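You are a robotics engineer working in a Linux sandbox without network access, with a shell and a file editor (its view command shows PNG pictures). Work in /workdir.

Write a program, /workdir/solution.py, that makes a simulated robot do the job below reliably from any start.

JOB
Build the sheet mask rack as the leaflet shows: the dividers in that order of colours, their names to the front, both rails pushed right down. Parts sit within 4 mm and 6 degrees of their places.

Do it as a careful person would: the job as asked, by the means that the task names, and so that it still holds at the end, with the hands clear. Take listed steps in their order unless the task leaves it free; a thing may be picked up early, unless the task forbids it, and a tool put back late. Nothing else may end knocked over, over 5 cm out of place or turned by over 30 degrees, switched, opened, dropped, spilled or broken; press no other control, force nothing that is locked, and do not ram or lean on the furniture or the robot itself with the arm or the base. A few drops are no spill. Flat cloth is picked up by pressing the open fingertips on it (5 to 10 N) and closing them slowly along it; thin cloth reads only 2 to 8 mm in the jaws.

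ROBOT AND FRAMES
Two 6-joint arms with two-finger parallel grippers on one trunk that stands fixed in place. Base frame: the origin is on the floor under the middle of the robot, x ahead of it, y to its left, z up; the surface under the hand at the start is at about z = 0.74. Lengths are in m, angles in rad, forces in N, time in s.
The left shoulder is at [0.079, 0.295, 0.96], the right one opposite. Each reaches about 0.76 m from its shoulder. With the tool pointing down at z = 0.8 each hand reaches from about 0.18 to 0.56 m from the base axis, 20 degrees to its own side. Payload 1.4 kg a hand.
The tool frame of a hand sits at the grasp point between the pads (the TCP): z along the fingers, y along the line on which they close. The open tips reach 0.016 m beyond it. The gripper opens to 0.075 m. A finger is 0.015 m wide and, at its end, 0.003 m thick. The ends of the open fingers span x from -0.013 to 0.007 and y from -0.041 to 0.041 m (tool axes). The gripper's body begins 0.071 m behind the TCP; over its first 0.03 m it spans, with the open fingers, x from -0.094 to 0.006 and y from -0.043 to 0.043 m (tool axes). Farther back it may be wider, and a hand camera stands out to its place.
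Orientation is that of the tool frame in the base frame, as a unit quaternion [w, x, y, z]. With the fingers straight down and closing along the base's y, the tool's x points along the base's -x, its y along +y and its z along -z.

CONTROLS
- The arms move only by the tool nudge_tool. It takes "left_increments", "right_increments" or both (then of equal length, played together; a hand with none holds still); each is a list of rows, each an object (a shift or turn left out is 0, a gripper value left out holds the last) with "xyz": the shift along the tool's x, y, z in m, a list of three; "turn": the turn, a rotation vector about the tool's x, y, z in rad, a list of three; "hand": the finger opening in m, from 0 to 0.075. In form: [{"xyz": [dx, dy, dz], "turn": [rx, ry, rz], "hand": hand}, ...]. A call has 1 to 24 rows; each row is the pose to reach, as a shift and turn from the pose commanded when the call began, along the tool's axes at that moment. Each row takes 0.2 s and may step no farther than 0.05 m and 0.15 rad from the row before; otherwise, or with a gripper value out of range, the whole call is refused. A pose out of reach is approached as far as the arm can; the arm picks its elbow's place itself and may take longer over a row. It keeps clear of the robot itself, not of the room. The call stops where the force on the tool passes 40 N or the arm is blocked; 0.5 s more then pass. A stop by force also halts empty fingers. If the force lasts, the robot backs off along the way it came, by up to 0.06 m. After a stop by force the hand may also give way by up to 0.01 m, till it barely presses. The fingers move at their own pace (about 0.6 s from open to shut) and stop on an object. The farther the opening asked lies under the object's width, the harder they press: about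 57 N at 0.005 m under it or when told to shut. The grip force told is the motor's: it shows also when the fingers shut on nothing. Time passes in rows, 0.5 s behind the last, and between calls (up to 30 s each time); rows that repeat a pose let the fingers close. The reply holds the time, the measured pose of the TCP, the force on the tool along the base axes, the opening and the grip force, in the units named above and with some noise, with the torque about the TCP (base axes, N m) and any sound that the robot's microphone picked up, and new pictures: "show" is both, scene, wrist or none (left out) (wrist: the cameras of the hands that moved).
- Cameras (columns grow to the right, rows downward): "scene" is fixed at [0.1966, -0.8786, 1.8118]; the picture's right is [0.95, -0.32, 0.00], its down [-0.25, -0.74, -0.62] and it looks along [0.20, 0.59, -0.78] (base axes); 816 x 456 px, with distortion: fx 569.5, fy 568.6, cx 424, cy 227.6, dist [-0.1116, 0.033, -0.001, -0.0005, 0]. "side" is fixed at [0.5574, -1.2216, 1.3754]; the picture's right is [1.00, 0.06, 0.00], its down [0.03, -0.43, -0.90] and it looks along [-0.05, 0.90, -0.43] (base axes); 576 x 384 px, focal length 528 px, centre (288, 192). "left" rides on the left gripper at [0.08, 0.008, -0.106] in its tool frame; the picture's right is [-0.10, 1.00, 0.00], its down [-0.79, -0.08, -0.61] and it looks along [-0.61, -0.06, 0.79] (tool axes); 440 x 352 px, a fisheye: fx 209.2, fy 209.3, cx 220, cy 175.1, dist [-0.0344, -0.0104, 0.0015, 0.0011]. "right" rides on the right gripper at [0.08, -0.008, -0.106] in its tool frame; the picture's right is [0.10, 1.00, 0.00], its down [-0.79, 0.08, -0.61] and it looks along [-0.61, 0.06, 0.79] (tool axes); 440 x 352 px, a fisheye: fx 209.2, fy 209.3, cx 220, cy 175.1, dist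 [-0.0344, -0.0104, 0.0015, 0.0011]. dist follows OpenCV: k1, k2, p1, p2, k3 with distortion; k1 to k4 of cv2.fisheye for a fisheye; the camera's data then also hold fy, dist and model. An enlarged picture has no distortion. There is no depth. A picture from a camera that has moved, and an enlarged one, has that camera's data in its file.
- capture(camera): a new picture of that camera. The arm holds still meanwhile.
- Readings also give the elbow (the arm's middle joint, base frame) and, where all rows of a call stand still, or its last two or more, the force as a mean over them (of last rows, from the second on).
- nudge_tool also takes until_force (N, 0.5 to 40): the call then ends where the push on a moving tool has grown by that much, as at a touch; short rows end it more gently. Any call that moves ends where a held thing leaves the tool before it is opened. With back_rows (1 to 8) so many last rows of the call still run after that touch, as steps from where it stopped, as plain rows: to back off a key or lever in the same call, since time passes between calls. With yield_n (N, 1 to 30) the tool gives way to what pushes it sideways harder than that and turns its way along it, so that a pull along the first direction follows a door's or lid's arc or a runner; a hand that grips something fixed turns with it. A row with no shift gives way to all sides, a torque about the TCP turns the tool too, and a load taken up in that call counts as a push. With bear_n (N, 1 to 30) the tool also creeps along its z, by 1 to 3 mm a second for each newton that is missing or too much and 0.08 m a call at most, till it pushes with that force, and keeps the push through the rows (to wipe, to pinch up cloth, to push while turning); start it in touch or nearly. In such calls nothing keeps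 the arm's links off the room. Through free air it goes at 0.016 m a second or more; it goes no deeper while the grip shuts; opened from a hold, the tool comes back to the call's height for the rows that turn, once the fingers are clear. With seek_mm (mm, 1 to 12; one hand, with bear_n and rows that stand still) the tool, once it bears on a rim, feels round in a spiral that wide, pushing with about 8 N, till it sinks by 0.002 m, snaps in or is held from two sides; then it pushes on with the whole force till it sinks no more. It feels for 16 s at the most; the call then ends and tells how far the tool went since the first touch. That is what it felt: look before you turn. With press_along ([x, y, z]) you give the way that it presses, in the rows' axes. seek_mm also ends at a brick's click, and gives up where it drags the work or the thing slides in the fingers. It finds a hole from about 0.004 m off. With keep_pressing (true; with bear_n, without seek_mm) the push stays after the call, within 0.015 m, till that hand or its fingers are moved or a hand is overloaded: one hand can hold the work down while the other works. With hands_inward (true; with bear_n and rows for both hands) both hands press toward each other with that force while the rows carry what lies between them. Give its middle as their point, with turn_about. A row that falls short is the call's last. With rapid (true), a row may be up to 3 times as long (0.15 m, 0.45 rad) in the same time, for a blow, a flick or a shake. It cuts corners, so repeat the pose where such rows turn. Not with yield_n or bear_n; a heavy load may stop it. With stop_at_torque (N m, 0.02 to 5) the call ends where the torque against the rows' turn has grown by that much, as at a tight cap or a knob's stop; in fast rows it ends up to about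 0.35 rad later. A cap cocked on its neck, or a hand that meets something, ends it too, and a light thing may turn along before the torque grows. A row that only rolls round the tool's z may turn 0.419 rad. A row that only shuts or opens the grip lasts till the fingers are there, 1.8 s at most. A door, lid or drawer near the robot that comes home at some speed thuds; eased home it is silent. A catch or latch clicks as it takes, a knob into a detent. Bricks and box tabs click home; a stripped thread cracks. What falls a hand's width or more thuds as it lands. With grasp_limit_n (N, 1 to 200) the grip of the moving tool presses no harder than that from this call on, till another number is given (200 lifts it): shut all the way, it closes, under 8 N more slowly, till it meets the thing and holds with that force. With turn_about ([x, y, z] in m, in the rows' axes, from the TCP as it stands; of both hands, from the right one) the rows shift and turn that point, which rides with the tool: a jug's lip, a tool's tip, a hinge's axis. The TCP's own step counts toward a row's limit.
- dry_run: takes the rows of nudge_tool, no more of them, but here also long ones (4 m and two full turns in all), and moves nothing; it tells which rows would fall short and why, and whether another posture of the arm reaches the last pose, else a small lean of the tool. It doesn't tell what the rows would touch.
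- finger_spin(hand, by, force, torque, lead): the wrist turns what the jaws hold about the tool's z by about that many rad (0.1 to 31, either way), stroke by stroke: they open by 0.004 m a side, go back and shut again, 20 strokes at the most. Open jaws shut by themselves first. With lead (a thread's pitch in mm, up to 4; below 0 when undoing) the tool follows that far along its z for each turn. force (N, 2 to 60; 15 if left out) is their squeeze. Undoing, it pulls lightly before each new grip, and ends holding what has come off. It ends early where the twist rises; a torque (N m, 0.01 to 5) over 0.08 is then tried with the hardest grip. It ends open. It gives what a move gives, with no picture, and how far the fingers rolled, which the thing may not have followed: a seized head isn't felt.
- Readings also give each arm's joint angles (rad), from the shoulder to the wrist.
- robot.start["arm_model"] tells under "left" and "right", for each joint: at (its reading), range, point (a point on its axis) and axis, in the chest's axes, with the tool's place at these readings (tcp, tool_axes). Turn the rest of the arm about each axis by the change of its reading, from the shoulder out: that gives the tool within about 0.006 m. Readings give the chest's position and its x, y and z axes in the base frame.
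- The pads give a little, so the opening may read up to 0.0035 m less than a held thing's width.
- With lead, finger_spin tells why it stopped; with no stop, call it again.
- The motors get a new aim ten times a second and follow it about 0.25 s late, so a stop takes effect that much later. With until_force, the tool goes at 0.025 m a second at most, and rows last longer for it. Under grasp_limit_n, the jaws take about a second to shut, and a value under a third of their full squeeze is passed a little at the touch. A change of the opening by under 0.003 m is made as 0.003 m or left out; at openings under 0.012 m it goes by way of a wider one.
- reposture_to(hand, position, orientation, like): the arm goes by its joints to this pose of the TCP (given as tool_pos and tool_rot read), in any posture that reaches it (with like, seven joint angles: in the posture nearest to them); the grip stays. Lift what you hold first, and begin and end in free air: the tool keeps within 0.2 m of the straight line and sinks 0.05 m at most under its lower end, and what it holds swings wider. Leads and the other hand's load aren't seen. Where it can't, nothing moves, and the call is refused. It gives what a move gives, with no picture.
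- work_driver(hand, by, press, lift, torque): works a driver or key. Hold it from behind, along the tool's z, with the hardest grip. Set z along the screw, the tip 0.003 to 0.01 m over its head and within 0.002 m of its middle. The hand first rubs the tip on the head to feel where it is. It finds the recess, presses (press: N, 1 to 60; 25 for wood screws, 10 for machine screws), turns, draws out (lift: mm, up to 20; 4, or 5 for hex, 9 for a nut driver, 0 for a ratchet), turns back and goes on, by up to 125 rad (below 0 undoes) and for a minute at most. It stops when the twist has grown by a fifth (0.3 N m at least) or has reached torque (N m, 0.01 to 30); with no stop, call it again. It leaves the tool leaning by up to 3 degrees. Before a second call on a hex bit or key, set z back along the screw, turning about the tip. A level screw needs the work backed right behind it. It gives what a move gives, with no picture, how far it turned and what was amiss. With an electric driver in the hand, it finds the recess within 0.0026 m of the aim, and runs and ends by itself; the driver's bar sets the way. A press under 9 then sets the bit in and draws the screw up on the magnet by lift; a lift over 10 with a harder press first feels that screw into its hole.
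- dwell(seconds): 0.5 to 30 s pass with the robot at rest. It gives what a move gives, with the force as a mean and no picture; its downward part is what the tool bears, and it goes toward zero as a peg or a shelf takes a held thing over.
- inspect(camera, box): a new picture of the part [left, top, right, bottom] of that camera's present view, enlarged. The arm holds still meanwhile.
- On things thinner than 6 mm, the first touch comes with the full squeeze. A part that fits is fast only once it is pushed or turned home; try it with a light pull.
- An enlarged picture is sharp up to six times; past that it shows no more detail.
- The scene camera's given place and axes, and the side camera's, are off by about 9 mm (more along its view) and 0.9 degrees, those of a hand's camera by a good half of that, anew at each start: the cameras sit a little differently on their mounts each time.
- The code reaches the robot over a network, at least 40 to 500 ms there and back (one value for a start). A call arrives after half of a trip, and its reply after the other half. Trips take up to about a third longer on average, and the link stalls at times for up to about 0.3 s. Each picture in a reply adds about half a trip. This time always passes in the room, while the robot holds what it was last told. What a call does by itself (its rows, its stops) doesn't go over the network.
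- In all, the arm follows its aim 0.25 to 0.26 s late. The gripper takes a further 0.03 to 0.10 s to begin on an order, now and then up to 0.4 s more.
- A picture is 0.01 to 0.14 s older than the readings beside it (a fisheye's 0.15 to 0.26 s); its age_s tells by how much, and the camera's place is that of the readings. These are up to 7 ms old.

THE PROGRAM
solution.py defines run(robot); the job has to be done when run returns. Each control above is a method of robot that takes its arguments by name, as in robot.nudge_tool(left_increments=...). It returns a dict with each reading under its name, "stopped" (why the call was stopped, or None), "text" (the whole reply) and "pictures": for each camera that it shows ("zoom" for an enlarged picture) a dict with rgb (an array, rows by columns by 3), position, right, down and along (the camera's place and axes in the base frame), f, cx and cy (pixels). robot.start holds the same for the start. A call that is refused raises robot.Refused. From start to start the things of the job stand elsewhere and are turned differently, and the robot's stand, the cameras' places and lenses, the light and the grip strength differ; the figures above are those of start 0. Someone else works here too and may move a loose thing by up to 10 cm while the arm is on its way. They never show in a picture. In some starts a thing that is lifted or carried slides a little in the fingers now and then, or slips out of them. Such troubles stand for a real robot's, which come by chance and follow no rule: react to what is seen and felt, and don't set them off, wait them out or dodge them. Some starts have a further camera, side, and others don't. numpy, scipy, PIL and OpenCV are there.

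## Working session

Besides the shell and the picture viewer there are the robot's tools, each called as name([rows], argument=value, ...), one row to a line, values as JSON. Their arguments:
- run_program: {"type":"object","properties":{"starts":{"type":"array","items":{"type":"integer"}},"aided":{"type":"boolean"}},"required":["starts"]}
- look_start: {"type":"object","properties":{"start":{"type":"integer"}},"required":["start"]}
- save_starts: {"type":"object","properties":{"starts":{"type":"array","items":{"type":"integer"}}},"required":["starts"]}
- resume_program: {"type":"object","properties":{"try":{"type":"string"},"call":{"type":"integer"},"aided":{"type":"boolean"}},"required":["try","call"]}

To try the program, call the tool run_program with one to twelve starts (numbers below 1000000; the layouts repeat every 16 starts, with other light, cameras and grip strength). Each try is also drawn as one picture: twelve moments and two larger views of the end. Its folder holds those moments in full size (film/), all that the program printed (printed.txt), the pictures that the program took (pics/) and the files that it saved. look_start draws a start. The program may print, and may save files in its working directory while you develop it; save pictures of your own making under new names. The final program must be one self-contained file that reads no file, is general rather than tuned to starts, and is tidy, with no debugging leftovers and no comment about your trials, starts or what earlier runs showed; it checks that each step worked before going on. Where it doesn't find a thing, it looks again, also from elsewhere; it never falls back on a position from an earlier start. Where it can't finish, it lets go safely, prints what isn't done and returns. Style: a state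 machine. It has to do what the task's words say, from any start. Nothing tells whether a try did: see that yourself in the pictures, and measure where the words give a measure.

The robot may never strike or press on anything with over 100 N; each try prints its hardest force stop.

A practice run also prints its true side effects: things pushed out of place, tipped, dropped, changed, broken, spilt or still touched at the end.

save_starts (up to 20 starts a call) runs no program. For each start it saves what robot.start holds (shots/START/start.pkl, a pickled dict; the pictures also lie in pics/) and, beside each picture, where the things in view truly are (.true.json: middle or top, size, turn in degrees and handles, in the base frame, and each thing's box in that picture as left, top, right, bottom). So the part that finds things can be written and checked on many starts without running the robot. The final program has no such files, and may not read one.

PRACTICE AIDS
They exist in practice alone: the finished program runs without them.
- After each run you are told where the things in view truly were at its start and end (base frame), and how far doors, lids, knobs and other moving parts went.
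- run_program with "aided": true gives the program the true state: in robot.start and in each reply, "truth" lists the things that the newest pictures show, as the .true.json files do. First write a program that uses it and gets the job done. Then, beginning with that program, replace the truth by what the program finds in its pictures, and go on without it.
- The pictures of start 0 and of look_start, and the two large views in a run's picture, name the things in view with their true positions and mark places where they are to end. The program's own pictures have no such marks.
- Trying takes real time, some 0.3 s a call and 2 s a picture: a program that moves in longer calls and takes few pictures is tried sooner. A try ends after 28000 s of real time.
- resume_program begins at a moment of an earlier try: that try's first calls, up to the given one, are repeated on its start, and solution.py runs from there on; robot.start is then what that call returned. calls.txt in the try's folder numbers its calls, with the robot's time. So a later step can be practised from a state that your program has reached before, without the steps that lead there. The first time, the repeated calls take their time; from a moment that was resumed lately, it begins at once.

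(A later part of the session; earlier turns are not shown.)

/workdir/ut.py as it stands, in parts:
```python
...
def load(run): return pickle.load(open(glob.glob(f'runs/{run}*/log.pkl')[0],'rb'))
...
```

```bash
cd /workdir && cat src/e_cell.py src/f_planner.py
```

```text
# ---------------------------------------------------------------------------- the table's model

# The leaflet's plates from the back to the front: colour, shoulder height and place of the tab.
PLATES = (("white", 135, None), ("olive", 97, -34.5), ("cucumber", 97, 0), ("blueberry", 97, 34.5),
          ("pomegranate", 85, -34.5), ("honey", 85, 0), ("aloe", 85, 34.5))
GROOVE_FLOOR = 9 * MM
RAIL_SEAT = GROOVE_FLOOR + 51 * MM
RAIL_IN_TRAY = frame([-92 * MM, 0, TRAY_FLOOR])


class Part(Body):
    """A plate or a rail, with its place on the base."""

    def __init__(self, name, shape, colour, seat):
        super().__init__(name, shape, colour)
        self.seat = seat
        self.is_rail = colour == "wood"
        self.known = False

    def slack(self):
        """How freely it may lie where it is."""
        if isinstance(self.parent.shape, PalmShape):
            return spread([0.7, 2, 2], [1.5, 0.6, 0.6])
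        if isinstance(self.parent.shape, BaseShape):
            return spread([0.3, 1, 1], [0.7, 1.5, 0.3])
        return spread([2, 2, 0], [0, 0, 1]) if self.is_rail else spread([0.4, 1.5, 0], [0, 2, 0.4])


class Cell:
    """What is where, and the looking that keeps it so."""

    def __init__(self, robot):
        self.robot = robot
        self.arms = {side: Arm(robot, side) for side in ("right", "left")}
        self.base = Body("base", BaseShape(), "wood", local=frame([0.43, -0.13, TABLE]))
        self.trays = {side: Body(side + " tray", TrayShape(), "grey", local=frame([0.42, y, TABLE]))
                      for side, y in (("right", -0.40), ("left", 0.16))}
        self.stands = []
        self.plates = [Part("back plate" if tab is None else colour + " divider", plate_shape(shoulder, tab), colour,
                            frame([x * MM, 0, GROOVE_FLOOR])) for x, (colour, shoulder, tab) in zip(GROOVES, PLATES)]
        self.rails = {side: Part(side + " rail", rail_shape(), "wood", frame([0, y * MM, RAIL_SEAT], EZ * np.pi / 2))
                      for side, y in (("left", 66.5), ("right", -66.5))}
        self.parts = self.plates + list(self.rails.values())

    def other(self, arm):
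        return self.arms["left" if arm.side == "right" else "right"]

    def bodies(self):
        hands = [body for arm in self.arms.values() for body in (arm.hand, *arm.fingers)]
        return hands + self.stands + [part for part in self.parts if part.known]

    def riders(self, stand):
        return [part for part in self.parts if part.known and part.parent is stand]

    def view(self, arm, points=None):
        """A new picture from the arm's camera, enlarged round the points if there are any."""
        if points is None:
            return View(self.robot.capture(camera=arm.side)["pictures"][arm.side], arm.camera)
        pixels = np.clip(View(arm.lens, arm.camera).project(points), [85, 35], [355, 270])
        half = np.clip(np.ptp(pixels, axis=0).max() / 2 + 9, 36, 120)
        middle = np.clip((pixels.min(0) + pixels.max(0)) / 2, [80 + half, 30 + half], [360 - half, 300 - half])
        box = np.r_[middle - half, middle + half].round().astype(int).tolist()
        return View(self.robot.inspect(camera=arm.side, box=box)["pictures"]["zoom"], arm.camera)

    def calibrate(self, arm):
        """Finds the camera's true place on the hand from the open fingers in its picture."""
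        mount = arm.camera.local
        view = self.view(arm, lattice([7], [-55, 55], [-30, 22]) * MM @ arm.pose[:3, :3].T + arm.pose[:3, 3])
        trials = []
        for depth in (-5 * MM, 0, 5 * MM):
            arm.camera.local = mount @ frame(EZ * depth)
            for size in (4, 2):
                fit([view], [], arm.fingers, {arm.camera: spread(size, 0)})
            trials.append((support([view], [], arm.fingers)[1], arm.camera.local))
        share, best = max(trials, key=lambda trial: trial[0])
        arm.camera.local = best if share > 0.7 else mount
        return share > 0.7

    def best_of(self, body, poses, arm, view, targets, slack):
        """Fits the body from each of the poses and keeps the best. Returns that fit's support."""
        hand, trials = arm.pose, []
        for pose in poses:
            arm.hand.local = hand
            body.local = pose if body.parent is None else invert(body.parent.pose) @ pose
            fit([view], self.bodies(), targets, {arm.hand: arm.doubt(), body: slack})
            seen, share = support([view], self.bodies(), targets)
            trials.append((share * min(seen / 40, 1), body.local, arm.pose))
        share, body.local, arm.hand.local = max(trials, key=lambda trial: trial[0])
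        return share

    def locate(self, arm, stand, pinned=False):
        """Searches the table round the stand's last place for it. Pinned, it places the hand instead."""
        before, hand = stand.local, arm.pose
        height = BASE_TOP if stand is self.base else 12 * MM
        stand.local = frame(before[:3, 3])
        turns = np.arange(-45, 46, 3) * DEG
        poses = sweep(self.view(arm), stand, self.bodies(), shifted(stand.local, EZ * height), (0.18, 0.16), turns)
        view = self.view(arm, transform(poses[0], stand.shape.surface * [1.15, 1.15, 1]))
        if stand is self.base:
            poses = [poses[0] @ frame(EX * x * MM) for x in (0, -28, 28)] + poses[1:]
        slack = spread([6, 6, 0], [0, 0, 2])
        self.best_of(stand, poses, arm, view, [stand], slack)
        share = self.best_of(stand, [stand.local], arm, view, [stand], slack)
        if share < 0.75:
            stand.local, arm.hand.local = before, hand
            return False
        if pinned:
            arm.hand.local, stand.local = before @ invert(stand.local) @ arm.pose, before
        if stand not in self.stands:
            self.stands.append(stand)
        arm.learn()
        return True

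    def take_stock(self, arm):
        """Finds out which of the missing plates stand in which slots of the arm's tray."""
        tray = self.trays[arm.side]
        view = self.view(arm, transform(tray.pose, lattice([-110, 115], [-100, 100], [0, 110]) * MM))
        plates = [plate for plate in self.plates if not plate.known]
        slots = [x for x in SLOTS if all(abs(part.local[0, 3] - x * MM) > 0.02 for part in self.riders(tray))]
        scores, places = np.zeros((len(plates), len(slots))), {}
        for (i, plate), (j, x) in itertools.product(enumerate(plates), enumerate(slots)):
            plate.parent, plate.local = tray, frame([x * MM, 0, TRAY_FLOOR])
            if self.colour_share([view], plate, 68 * MM) > 0.25:
                fit([view], self.bodies(), [plate], {plate: spread([1, 3, 1], [0, 2, 0.5])})
                scores[i, j] = self.colour_share([view], plate, 68 * MM) * support([view], self.bodies(), [plate])[1]
                places[i, j] = frame([x * MM, plate.local[1, 3], TRAY_FLOOR])
        for i, j in zip(*linear_sum_assignment(scores, maximize=True)):
            if scores[i, j] > 0.25:
                plates[i].local, plates[i].known = places[i, j], True
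        rail = self.rails[arm.side]
        if not rail.known:
            rail.parent, rail.local, rail.known = tray, RAIL_IN_TRAY, True
        fit([view], self.bodies(), self.riders(tray), {part: part.slack() for part in self.riders(tray)})
        self.settle([arm], [view], tray)
        for part in self.riders(tray):
            part.known = support([view], self.bodies(), [part])[1] > 0.55

    def colour_share(self, views, part, above=0.0):
        """How much of the part's face, above a height and where it is in sight, has its colour."""
        values = [0.0]
        for view in views:
            side = np.sign(transform(invert(part.pose), view.camera.pose[:3, 3])[0]) * part.shape.high[0]
            points = transform(part.pose, part.shape.face[part.shape.face[:, 2] > above] + EX * side)
            pixels = view.project(points)
            pixels = pixels[view.contains(pixels) & ~view.hidden(points, self.bodies(), part)]
            if len(pixels):
                values += list(likeness(view.sample(pixels[None]), part.colour)[0])
        return float(np.mean(values))

    def settle(self, arms, views, stand):
        """The fine fit of hands, stand, its parts and what the hands hold, all at once."""
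        parts = self.riders(stand) + [arm.load for arm in self.arms.values() if arm.load]
        free = {arm.hand: spread(2, 0.5) for arm in arms}
        free.update({part: part.slack() for part in parts})
        fit(views, self.bodies(), [stand] + parts, free, rough=False)

    def look(self, arms, stand, focus):
        """Brings the hands and the stand up to date. Returns the views, or None if they don't fit."""
        views = [self.view(arm, focus) for arm in arms]
        targets, before = [stand] + self.riders(stand), stand.local
        hands = [arm.pose for arm in arms]
        for arm, view in zip(arms, views):
            free = {arm.hand: arm.doubt(), stand: spread([3, 3, 0], [0, 0, 1]) * (view is views[0])}
            fit([view], self.bodies(), targets, free)
        for arm in self.arms.values():
            if arm.load:
                fit(views, self.bodies(), [arm.load], {arm.load: arm.load.slack() * [1, 3, 3, 2, 1, 1]})
        self.settle(arms, views, stand)
        if not all(self.borne_out(view, stand) for view in views):
            stand.local = before
            for arm, hand in zip(arms, hands):
                arm.hand.local = hand
            return None
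        for arm in arms:
            arm.learn()
        return views

    def borne_out(self, view, stand):
        targets = [stand] + self.riders(stand)
        seen, share = support([view], self.bodies(), targets)
        if stand is self.base:
            pose = stand.local
            for x in (-28, 28):
                stand.local = pose @ frame(EX * x * MM)
                share *= support([view], self.bodies(), targets)[1] < share + 0.03
            stand.local = pose
        return seen > 40 and share > 0.65


# ---------------------------------------------------------------------------------- planning

PLATFORM = ([-300, -600, 0], [150, 600, 925])
FAR = 50 * MM


def clearance(cell, arm, poses, opening=None, loaded=True, ignore=()):
    """For each pose of the hand, the gap between the arm with its load and all else, up to FAR."""
    poses, gaps = np.array(poses), []
    width = arm.width if opening is None else opening
    movers = [(arm.hand.shape, np.eye(4))] + [(f.shape, frame(EY * f.shape.side * width / 2)) for f in arm.fingers]
    if arm.load and loaded:
        movers.append((arm.load.shape, arm.load.local))
    others = [body for body in cell.bodies() if not body.rides_on(arm.hand) and body not in ignore]
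    cloud = np.vstack([transform(body.pose, body.shape.surface) for body in others])
    solids = [body for body in others if not isinstance(body.shape, Board)]
    other = cell.other(arm)
    rods = [] if other.hand in ignore else [(a[0], b[0], radius) for a, b, radius in other.rods(other.pose[None])]

    def room(points):
        """The distance from points to the table, the robot's platform and the other arm."""
        return np.minimum.reduce([points[..., 2] - TABLE, box_distance(points, *PLATFORM)]
                                 + [rod_distance(points, *rod) for rod in rods])

    for shape, local in movers:
        placed = poses @ local
        inner = transform(invert(placed), cloud)
        near = ((inner > shape.low - FAR) & (inner < shape.high + FAR)).all(-1)
        distances = np.full(near.shape, FAR)
        distances[near] = shape.distance(inner[near])
        points = transform(placed, shape.surface[::3] if isinstance(shape, Board) else shape.surface)
        gaps += [distances.min(1), room(points).min(1)]
        for body in solids:
            inner = transform(invert(body.pose), points)
            near = ((inner > body.shape.low - FAR) & (inner < body.shape.high + FAR)).all(-1)
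            distances = np.full(near.shape, FAR)
            distances[near] = body.shape.distance(inner[near])
            gaps.append(distances.min(1))
    for a, b, radius in arm.rods(poses):
        gaps.append(rod_distance(cloud[::2], a[:, None], b[:, None], radius).min(1))
        gaps.append(room(np.linspace(a, b, 4)).min(0) - radius)
    return np.minimum.reduce(gaps)


def line(a, b, spacing=15 * MM):
    step = difference(a, b)
    count = max(1, int(np.ceil(np.linalg.norm(step * [1, 1, 1, 0.2, 0.2, 0.2]) / spacing)))
    return np.array([moved(a, step * (k + 1) / count) for k in range(count)])


def swing(arm, a, b, spacing=20 * MM):
    """The poses from a to b when all joints turn evenly."""
    (start, end), _ = arm.solve([a, b])
    probe = arm.kinematics.forward(np.linspace(start, end, 9))[0]
    length = sum(np.linalg.norm(difference(p, q) * [1, 1, 1, 0.2, 0.2, 0.2]) for p, q in zip(probe, probe[1:]))
    return np.concatenate([arm.poses_at(np.linspace(start, end, int(length / spacing) + 2)[1:-1]).reshape(-1, 4, 4), [b]]) \
        if length > spacing else np.array([b])


def route(cell, arm, goal):
    """A way to the goal that keeps well clear of everything: straight out, a swing, straight in."""
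    def price(poses):
        gaps = clearance(cell, arm, poses)
        blocked = (gaps < 1 * MM) | (arm.solve(poses)[1] < 2 * MM)
        return len(poses) + (30 * (1 - np.minimum(gaps / FAR, 1)) ** 3).sum() + 1e4 * blocked.any(), gaps[-1]

    def ways_out(pose):
        inward = unit(np.r_[arm.kinematics.column - pose[:2, 3], 0])
        sideways = np.cross(pose[:3, 1], EZ)
        gap = clearance(cell, arm, [pose])[0]
        ways = [(0.0, gap, np.array([pose]))]
        if gap < 0.9 * FAR:
            shifts = lattice([0, 0.03, 0.07, 0.12], [0, 0.05, 0.11], [-0.17, -0.08, 0, 0.08, 0.17]) @ [EZ, inward, sideways]
            ends = [shifted(pose, shift) for shift in shifts if shift.any()]
            for end, reach in zip(ends, arm.solve(ends)[1]):
                if reach > 4 * MM:
                    poses = line(pose, end)
                    ways.append((*price(poses), np.concatenate([[pose], poses])))
        ranked = sorted(ways, key=lambda way: way[0] + 2500 * (FAR - way[1]) - 300 * way[2][-1][2, 3])
        return ways[:1] + [way for way in ranked[:4] if way is not ways[0]]

    direct = swing(arm, arm.pose, goal)
    options = [(price(direct)[0], direct)]
    if options[0][0] > 2 * len(direct):
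        for (leave, _, out), (enter, _, back) in itertools.product(ways_out(arm.pose), ways_out(goal)):
            if leave + enter < min(cost for cost, _ in options):
                middle = swing(arm, out[-1], back[-1])
                options.append((leave + enter + price(middle)[0], np.concatenate([out[1:], middle, back[-2::-1]])))
    cost, poses = min(options, key=lambda option: option[0])
    return poses if cost < 1e4 else None


def vantage(cell, arm, points, normal):
    """Poses from which the arm's camera sees the points on a face at a slant, the best first."""
    middle, mount = points.mean(0), invert(arm.camera.local)
    bearing = np.arctan2(normal[1], normal[0])
    poses, merits = [], []
    for turn, rise, distance, roll in lattice(range(-75, 76, 15), (28, 40, 52, 64), (0.25, 0.3, 0.36, 0.45), range(0, 360, 30)):
        eye = frame(middle, EZ * (bearing + turn * DEG)) @ frame(turn=-EY * rise * DEG) @ frame(EX * distance)
        poses.append(eye @ from_axes([0, 0, 0], EY, -EZ, -EX) @ frame(turn=EZ * roll * DEG) @ frame(turn=-EX * 22 * DEG) @ mount)
        merits.append(-((abs(turn) - 20) / 45) ** 2 - ((rise - 36) / 25) ** 2 - 4 * distance)
    poses, merits = np.array(poses), np.array(merits)
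    joints, reach = arm.solve(poses)
    merits -= 0.15 * np.abs(joints - arm.solve([arm.pose])[0]).max(1)
    order = [i for i in np.argsort(-merits) if reach[i] > 20 * MM][:150]
    if not order:
        return []
    clear = [i for i, gap in zip(order, clearance(cell, arm, poses[order])) if gap > 35 * MM][:25]
    others = [body for body in cell.bodies() if not body.rides_on(arm.hand)]
    for i in clear:
        eye = (poses[i] @ arm.camera.local)[:3, 3]
        merits[i] -= 4 * np.mean(np.any([body.blocks(eye, points, 0.0) for body in others], axis=0))
    return [poses[i] for i in sorted(clear, key=lambda i: -merits[i])]


def grips_for(part):
    """Places of the hand in the part's frame, and how good a hold each gives."""
    if part.is_rail:
        places = lattice(np.arange(-70, 71, 28)[:, None].__add__([-3, 0, 3]).ravel(), [12.5, 14.5], range(-40, 41, 10), [-90, 90])
        poses = np.array([tool_pose([0, y * MM, z * MM], heading * DEG, lean * DEG) @ frame(EZ * -16 * MM)
                          for y, z, lean, heading in places])
        return poses, -(places[:, 0] / 70) ** 2 - 0.15 * (places[:, 1] - 12.5)
    places = lattice(range(-45, 46, 15), np.arange(46, 125, 10), range(-75, 31, 15), [-90, 90])
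    poses = np.array([tool_pose([0, y * MM, z * MM], heading * DEG, lean * DEG) for y, z, lean, heading in places])
    slide = np.arange(0, 60) * MM
    pad = transform(poses, [0, 0, 8 * MM])[:, None]
    hold = np.minimum(*((part.shape.face_distance(pad + slide[:, None] * way) < -3 * MM).cumprod(1).sum(1)
                        for way in (EZ, -poses[:, None, :3, 2])))
    palm = transform(invert(poses), part.shape.surface)
    free = PalmShape().distance(palm).min(1) > 10 * MM
    merits = np.minimum(hold, 42) / 25 - (places[:, 0] / 70) ** 2 - 0.5 * ((places[:, 2] + 25) / 50) ** 2
    keep = free & (hold >= 18)
    return poses[keep], merits[keep]


BACK_OFF = frame(EZ * -45 * MM)
ENOUGH_REACH = 12 * MM


def reach_at(arm, poses):
    """The reach that is left at each grasp, just above it, and backed off from it."""
    return np.minimum.reduce([arm.solve(p)[1] for p in (poses, shifted(poses, EZ * 30 * MM), poses @ BACK_OFF)])


def rate(cell, arm, part, poses, opening):
    """How well the hand can take or leave the part at each pose; minus infinity where it can't."""
    reach = reach_at(arm, poses)
    merits = np.full(len(poses), -np.inf)
    able = reach > ENOUGH_REACH
    if able.any():
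        other = cell.other(arm)
        ignore = [part, other.hand, *other.fingers]
        gap = np.minimum(*(clearance(cell, arm, poses[able] @ step, opening, False, ignore) for step in (np.eye(4), BACK_OFF)))
        merits[able] = np.where(gap > 1.5 * MM, 0, -np.inf) - 1.5 * (1 - np.minimum(gap / (9 * MM), 1)) ** 2 \
            - 1.5 * (1 - np.minimum(reach[able] / (50 * MM), 1)) ** 2
    return merits
```

```bash
cd /workdir; cat dv.py t10.py kin.py mont.py
```

```text
"""offline helpers on top of src"""
import glob,pickle,time,sys,json
_src=''.join(open(f).read() for f in sorted(glob.glob('/workdir/src/*.py')))
open('/workdir/_lib.py','w').write(_src)
from _lib import *
from mont import mont
np.set_printoptions(precision=3,suppress=True,linewidth=200)
def q2T(p,q):
    T=np.eye(4);T[:3,:3]=Rotation.from_quat([*q[1:],q[0]]).as_matrix();T[:3,3]=p;return T
def camT(p): return from_axes(p['position'],p['right'],p['down'],p['along'])
def draw(view,bodies,targets,s=2,gain=1.3,box=None):
    im=cv2.resize(np.clip(view.rgb[:,:,::-1]*gain,0,255).astype(np.uint8),None,fx=s,fy=s,interpolation=cv2.INTER_CUBIC)
    for t in targets:
        tr=Traces(view,t,bodies)
        if not len(tr.weight): continue
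        o,st=tr.search(8);ok=agreement(o,st,np.zeros(len(o)),1.0).max(1)/0.25
        for p,k,g in zip(tr.pixels,tr.kind,ok):
            c=(0,255,0) if g>.6 else (0,255,255) if g>.3 else (0,0,255)
            if k==SEAM: c=(255,255,0) if g>.5 else (255,0,255)
            cv2.circle(im,tuple(np.round(((p+.5)*s-.5)*16).astype(int)),12,c,-1,cv2.LINE_AA,4)
    if box: im=im[box[1]*s:box[3]*s,box[0]*s:box[2]*s]
    return im
from dv import *
import kin
class FakeRobot:
    def __init__(s,n): s.start=kin.start(n)
def setup(n):
    c=Cell(FakeRobot(n));T=kin.truth(n)
    def pl(t,z): return frame([*t['centre'][:2],z],EZ*np.radians(t['yaw']+90))
    c.base.local=pl(T['grooved base'],TABLE);c.stands=[c.base,*c.trays.values()]
    for sd,k,x in (('left','olive divider',60),('right','aloe divider',15)):
        c.trays[sd].local=pl(T[k],TABLE)@frame(EX*-x*MM);r=c.rails[sd];r.parent=c.trays[sd];r.local=RAIL_IN_TRAY;r.known=True
    for p,(sd,x) in zip(c.plates,(('right',105),('left',60),('right',60),('left',15),('right',-30),('left',105),('right',15))):
        p.parent=c.trays[sd];p.local=frame([x*MM,0,TRAY_FLOOR]);p.known=True
    return c
def desc(g):
    return 'y%+.0f z%.0f h%+d l%+.0f'%(g[1,3]*1e3,g[2,3]*1e3,np.sign(g[1,0]),np.degrees(np.arcsin(-g[2,0])))
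if __name__=='__main__':
  for n in map(int,sys.argv[1:]):
    c=setup(n);t=time.time();print('start',n)
    for p in c.parts:
        G,q=grips_for(p);A=c.arms[p.parent.name.split()[0]];R=c.arms['right']
        pick=rate(c,A,p,p.pose@G,0.026 if not p.is_rail else .032)
        seats=[p.seat] if not p.is_rail else [shifted(p.seat,EZ*.007)@frame(turn=EZ*a) for a in (0,np.pi)]
        put={a.side:np.max([rate(c,a,p,c.base.pose@s@G,0.011 if not p.is_rail else .018) for s in seats],0) for a in {A,R}}
        f=lambda m:'%.2f %s'%(m.max(),desc(G[m.argmax()])) if np.isfinite(m.max()) else '-'
        print('  %-6s'%p.name[:6],len(G),'direct',f(q+pick+put[A.side]),'| pick',f(q+pick),'(%.0f)'%(reach_at(A,p.pose@G).max()*1e3),'| putR',f(q+put['right']),'(%.0f)'%(reach_at(R,c.base.pose@seats[0]@G).max()*1e3))
        p.parent=c.base;p.local=p.seat
    print(time.time()-t)
import numpy as np, pickle, json
from scipy.spatial.transform import Rotation as Rot
from scipy.optimize import least_squares
np.set_printoptions(precision=4,suppress=True,linewidth=160)
def rodr(v):
    a=np.linalg.norm(v)
    if a<1e-12: return np.eye(3)
    k=v/a;K=np.array([[0,-k[2],k[1]],[k[2],0,-k[0]],[-k[1],k[0],0]])
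    return np.eye(3)+np.sin(a)*K+(1-np.cos(a))*K@K
class Arm:
    def __init__(s,st,side):
        m=st['arm_model'][side]; s.idx=[0,1,3,4,5,6]
        C=np.array(st['chest axes']).T; c=np.array(st['chest position'])
        s.q0=np.array(m['at'])[s.idx]; s.rng=np.array(m['range'])[s.idx]
        s.P=np.array(m['point'])[s.idx]@C.T+c; s.A=np.array(m['axis'])[s.idx]@C.T
        s.A/=np.linalg.norm(s.A,axis=1)[:,None]
        s.p0=C@np.array(m['tcp'])+c; s.R0=C@np.array(m['tool_axes']).T
    def fk(s,q,full=False):
        R=np.eye(3);t=np.zeros(3);P=[];A=[]
        for i in range(6):
            P.append(R@s.P[i]+t);A.append(R@s.A[i])
            Ri=rodr(s.A[i]*(q[i]-s.q0[i])); t=R@(s.P[i]-Ri@s.P[i])+t; R=R@Ri
        p=R@s.p0+t; Rt=R@s.R0
        return (p,Rt,np.array(P),np.array(A)) if full else (p,Rt)
    def ik(s,p,R,q=None,n=60):
        q=(s.q0 if q is None else q).copy()
        for _ in range(n):
            pc,Rc,P,A=s.fk(q,True)
            e=np.r_[p-pc,0.2*Rot.from_matrix(R@Rc.T).as_rotvec()]
            if np.linalg.norm(e)<1e-5: break
            J=np.vstack([np.cross(A,pc-P).T,0.2*A.T])
            d=np.linalg.solve(J.T@J+2e-4*np.eye(6),J.T@e); d*=min(1,0.4/np.abs(d).max())
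            q=np.clip(q+d,s.rng[:,0],s.rng[:,1])
        return q,np.linalg.norm(e)
def truth(s):
    T={}
    for c in ('scene','side','left','right'):
        for t in json.load(open(f'shots/{s}/pics/000_{c}.true.json'))['things']:
            n=t['name']
            if n=='notched rail': n='rail L' if t['centre'][1]>-0.15 else 'rail R'
            T[n]=t
    return T
def start(s): return pickle.load(open(f'shots/{s}/start.pkl','rb'))
import sys,cv2,numpy as np
def mont(ims,out,cols=3,h=560):
    ims=[cv2.imread(i) if isinstance(i,str) else i for i in ims]
    ims=[cv2.resize(i,None,fx=h/i.shape[0],fy=h/i.shape[0],interpolation=cv2.INTER_CUBIC if h>i.shape[0] else cv2.INTER_AREA) for i in ims]
    rows=[np.hstack(ims[i:i+cols]) for i in range(0,len(ims),cols)]
    W=max(r.shape[1] for r in rows)
    cv2.imwrite(out,np.vstack([np.pad(r,((0,0),(0,W-r.shape[1]),(0,0))) for r in rows]))
if __name__=='__main__':
    import glob
    d=sys.argv[1];cols=int(sys.argv[2]);h=int(sys.argv[3])
    mont([glob.glob(f'{d}/pics/{n}*.png')[0] for n in sys.argv[4:]],'v/a.png',cols,h)
```

View /workdir/start0/pics/000_scene.png

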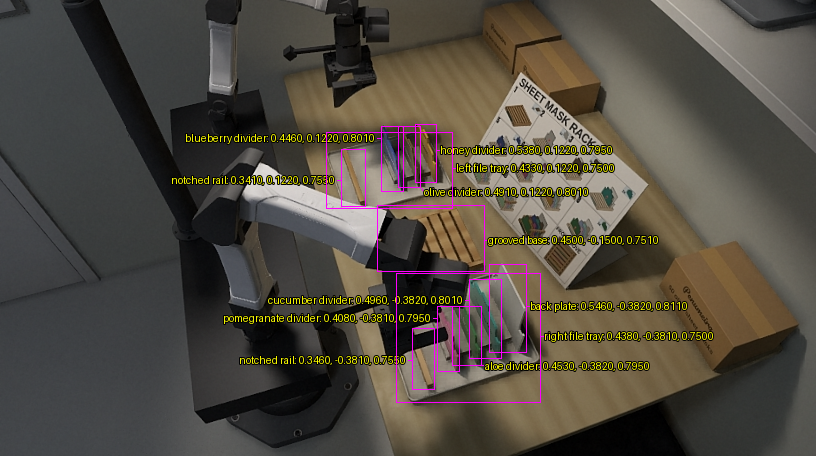

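```bash
cd /workdir && cat exp/lib0.py; ls exp runs; cat start0/pics/000_scene.json | head -50; python3 -c "
import json
d=json.load(open('shots/0/pics/000_scene.true.json'))
for k in d:
    if k!='things': print(k,d[k])
for t in d['things']: print(t)
"
```

```text
import numpy as np, cv2, pickle, time, os
from scipy.spatial.transform import Rotation as Rot
np.set_printoptions(precision=4,suppress=True,linewidth=200)
UP=np.array([0,0,1.])
def q2R(q): return Rot.from_quat([q[1],q[2],q[3],q[0]]).as_matrix()
def rv(R): return Rot.from_matrix(R).as_rotvec()
def ex(v): return Rot.from_rotvec(v).as_matrix()
def toolR(yaw,lean):
    x=np.array([np.cos(yaw),np.sin(yaw),0]); z=-UP
    c,s=np.cos(lean),np.sin(lean); x,z=c*x+s*z,c*z-s*x
    return np.c_[x,np.cross(z,x),z]
class H:
    def __init__(s,robot,side,log):
        s.r=robot;s.side=side;s.last=robot.start;s.log=log
        s.cp,s.cR=s.pose()
    def pose(s): return np.array(s.last[s.side+'_tool_pos']),q2R(s.last[s.side+'_tool_rot'])
    def rows(s,rows,tag='',**kw):
        r=s.r.nudge_tool(**{s.side+'_increments':rows},**kw); s.last=r
        e=rows[-1]; s.cp=s.cp+s.cR@np.array(e.get('xyz',[0,0,0])); s.cR=s.cR@ex(e.get('turn',[0,0,0]))
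        p,R=s.pose()
        far=[v for k,v in r.items() if 'out of reach' in k]
        if far: print('FAR',far)
        if far or r['stopped']: s.cp,s.cR=p.copy(),R.copy()
        print(tag,s.side,'t',r['t'],'p',p,'err mm',np.round((p-s.cp)*1e3,1),'deg',np.round(np.degrees(rv(R@s.cR.T)),1),'F',r[s.side+'_force'],'w',r[s.side+'_grip_width'],r['stopped'])
        s.log.append(dict(tag=tag,side=s.side,cp=s.cp.copy(),cR=s.cR.copy(),r={k:v for k,v in r.items() if k!='pictures'},pics=r.get('pictures')))
        return r
    def go(s,p,R=None,hand=None,step=0.03,tag='',hold=0,**kw):
        R=s.cR if R is None else R
        d=s.cR.T@(np.array(p)-s.cp); w=rv(s.cR.T@R)
        n=max(1,int(np.ceil(max(np.linalg.norm(d)/step,np.linalg.norm(w)/0.13))))
        rows=[{'xyz':list(d*(i+1)/n),'turn':list(w*(i+1)/n)} for i in range(n)]
        rows+=[dict(rows[-1]) for _ in range(hold)]
        if hand is not None: rows[0]['hand']=hand
        return s.rows(rows,tag,**kw)
    def pic(s,box=None,tag='',cam=None):
        cam=cam or s.side
        r=s.r.capture(camera=cam) if box is None else s.r.inspect(camera=cam,box=[int(b) for b in box])
        s.log.append(dict(tag=tag,side=s.side,cam=cam,box=box,last={k:v for k,v in s.last.items() if k!='pictures'},r={k:v for k,v in r.items() if k!='pictures'},pics=r.get('pictures')))
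        return list(r['pictures'].values())[0]
def save(log): pickle.dump(log,open('log.pkl','wb'))

def aim(p,pt,half):
    R=np.c_[p['right'],p['down'],p['along']]; v=R.T@(np.array(pt)-p['position'])
    th=np.arctan2(np.hypot(v[0],v[1]),v[2]); uv=v[:2]/np.hypot(v[0],v[1])*th*(1-0.0344*th*th)*209.2+[220,175]
    return [max(0,uv[0]-half),max(0,uv[1]-half),min(439,uv[0]+half),min(351,uv[1]+half)]
exp:
e1.py
e2.py
e3.py
e4.py
e5.py
e6.py
lib0.py

runs:
002_start0
003_start0
004_start0
005_start0
006_start1
006_start10
006_start11
006_start2
006_start3
006_start4
006_start5
006_start9
007_start17
007_start22
007_start28
007_start35
007_start47
007_start56
008_start0
{"position": [0.1966, -0.8786, 1.8118], "right": [0.9469, -0.3216, 0.0], "down": [-0.2516, -0.7407, -0.6229], "along": [0.2003, 0.5898, -0.7823], "f": 569.5, "cx": 424.0, "cy": 227.6, "fy": 568.6, "dist": [-0.1116, 0.033, -0.001, -0.0005, 0], "model": "radial", "age_s": 0.1}time_s 0.0
{'name': 'grooved base', 'centre': [0.45, -0.15, 0.751], 'size': [0.18, 0.208, 0.023], 'yaw': -90.0, 'tilt': 0, 'foot_top_z': [0.74, 0.763], 'box': [377, 205, 484, 271]}
{'name': 'back plate', 'centre': [0.546, -0.382, 0.811], 'size': [0.158, 0.004, 0.135], 'yaw': -90.0, 'tilt': 3, 'foot_top_z': [0.744, 0.879], 'box': [489, 264, 526, 352]}
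{'name': 'olive divider', 'centre': [0.491, 0.122, 0.801], 'size': [0.158, 0.004, 0.115], 'yaw': -90.0, 'tilt': 2, 'foot_top_z': [0.744, 0.859], 'box': [398, 126, 420, 187]}
{'name': 'cucumber divider', 'centre': [0.496, -0.382, 0.801], 'size': [0.158, 0.004, 0.115], 'yaw': -90.0, 'tilt': 2, 'foot_top_z': [0.744, 0.859], 'box': [469, 279, 501, 358]}
{'name': 'blueberry divider', 'centre': [0.446, 0.122, 0.801], 'size': [0.158, 0.004, 0.115], 'yaw': -90.0, 'tilt': 2, 'foot_top_z': [0.744, 0.859], 'box': [381, 126, 403, 191]}
{'name': 'pomegranate divider', 'centre': [0.408, -0.381, 0.795], 'size': [0.158, 0.004, 0.103], 'yaw': -90.0, 'tilt': 0, 'foot_top_z': [0.744, 0.847], 'box': [437, 306, 459, 371]}
{'name': 'honey divider', 'centre': [0.538, 0.122, 0.795], 'size': [0.158, 0.004, 0.103], 'yaw': -90.0, 'tilt': 0, 'foot_top_z': [0.744, 0.847], 'box': [415, 124, 436, 182]}
{'name': 'aloe divider', 'centre': [0.453, -0.382, 0.795], 'size': [0.158, 0.004, 0.103], 'yaw': -90.0, 'tilt': 0, 'foot_top_z': [0.744, 0.847], 'box': [452, 306, 481, 365]}
{'name': 'notched rail', 'centre': [0.341, 0.122, 0.755], 'size': [0.012, 0.194, 0.023], 'yaw': 0.0, 'tilt': 0, 'foot_top_z': [0.744, 0.767], 'box': [341, 149, 365, 206]}
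{'name': 'notched rail', 'centre': [0.346, -0.381, 0.755], 'size': [0.012, 0.194, 0.023], 'yaw': 0.0, 'tilt': 0, 'foot_top_z': [0.744, 0.767], 'box': [412, 328, 434, 389]}
{'name': 'left file tray', 'centre': [0.433, 0.122, 0.75], 'size': [0.23, 0.28, 0.02], 'yaw': -90.0, 'tilt': 0, 'foot_top_z': [0.74, 0.76], 'box': [326, 132, 452, 208]}
{'name': 'right file tray', 'centre': [0.438, -0.381, 0.75], 'size': [0.23, 0.28, 0.02], 'yaw': -90.0, 'tilt': 0, 'foot_top_z': [0.74, 0.76], 'box': [396, 273, 540, 402]}
```

```bash
cd /workdir && df -h . | tail -1; ls runs/007_start17 runs/007_start17/pics | head -40; head -20 runs/007_start17/calls.txt; du -sh runs; python3 - <<'E'
import pickle
L=pickle.load(open('runs/007_start17/log.pkl','rb'))
print(type(L),len(L))
for e in L[:12]:
    if isinstance(e,dict) and e.get('pics'):
        for k,p in e['pics'].items(): print(e.get('tag'),k,p['rgb'].shape,[kk for kk in p])
        print([k for k in e['r']])
E
cat runs/007_start17/pics/$(ls runs/007_start17/pics | grep json | sed -n 8p) | head -c 600
```

```text
/dev/vda        252G  1.8G   80G   3% /
runs/007_start17:
calls.txt
film
film.png
log.pkl
pics
printed.txt
solution.py

runs/007_start17/pics:
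000_left.json
000_left.png
000_right.json
000_right.png
000_scene.json
000_scene.png
000_side.json
000_side.png
002_right.json
002_right.png
004_left.json
004_left.png
005_zoom.json
005_zoom.png
007_zoom.json
007_zoom.png
008_zoom.json
008_zoom.png
009_zoom.json
009_zoom.png
013_zoom.json
013_zoom.png
015_zoom.json
015_zoom.png
017_zoom.json
017_zoom.png
021_zoom.json
021_zoom.png
024_zoom.json
024_zoom.png
1 2.3 s nudge_tool
2 2.6 s capture
3 4.6 s nudge_tool
4 4.9 s capture
5 5.5 s inspect
6 6.0 s inspect
7 6.4 s inspect
8 6.9 s inspect
9 9.3 s nudge_tool
10 10.9 s nudge_tool
11 11.3 s inspect
12 13.4 s nudge_tool
13 13.7 s inspect
14 15.7 s nudge_tool
15 16.0 s inspect
16 19.2 s nudge_tool
17 20.8 s nudge_tool
18 21.1 s inspect
19 23.5 s nudge_tool
20 23.8 s inspect
333M	runs
<class 'list'> 59
survey right (352, 440, 3) ['position', 'right', 'down', 'along', 'f', 'cx', 'cy', 'fy', 'dist', 'model', 'age_s', 'rgb']
['stopped', 'text', 'taken', 'truth']
survey left (352, 440, 3) ['position', 'right', 'down', 'along', 'f', 'cx', 'cy', 'fy', 'dist', 'model', 'age_s', 'rgb']
['stopped', 'text', 'taken', 'truth']
base zoom (440, 440, 3) ['position', 'right', 'down', 'along', 'f', 'cx', 'cy', 'age_s', 'rgb']
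['stopped', 'text', '0.91 times; it has an f, cx and cy of its own', 'truth']
tray zoom (440, 440, 3) ['position', 'right', 'down', 'along', 'f', 'cx', 'cy', 'age_s', 'rgb']
['stopped', 'text', '0.99 times; it has an f, cx and cy of its own', 'truth']
tray zoom (440, 440, 3) ['position', 'right', 'down', 'along', 'f', 'cx', 'cy', 'age_s', 'rgb']
['stopped', 'text', '1.42 times; it has an f, cx and cy of its own', 'truth']
base zoom (440, 440, 3) ['position', 'right', 'down', 'along', 'f', 'cx', 'cy', 'age_s', 'rgb']
['stopped', 'text', '0.99 times; it has an f, cx and cy of its own', 'truth']
fingers zoom (440, 440, 3) ['position', 'right', 'down', 'along', 'f', 'cx', 'cy', 'age_s', 'rgb']
['stopped', 'text', '2.38 times; it has an f, cx and cy of its own', 'truth']
{"position": [0.2562, -0.2892, 1.1126], "right": [-0.1023, 0.9945, -0.0232], "down": [0.6025, 0.0805, 0.7941], "along": [0.7916, 0.0672, -0.6073], "f": 206.6, "cx": 442.8, "cy": 442.8, "age_s": 0.249}
```

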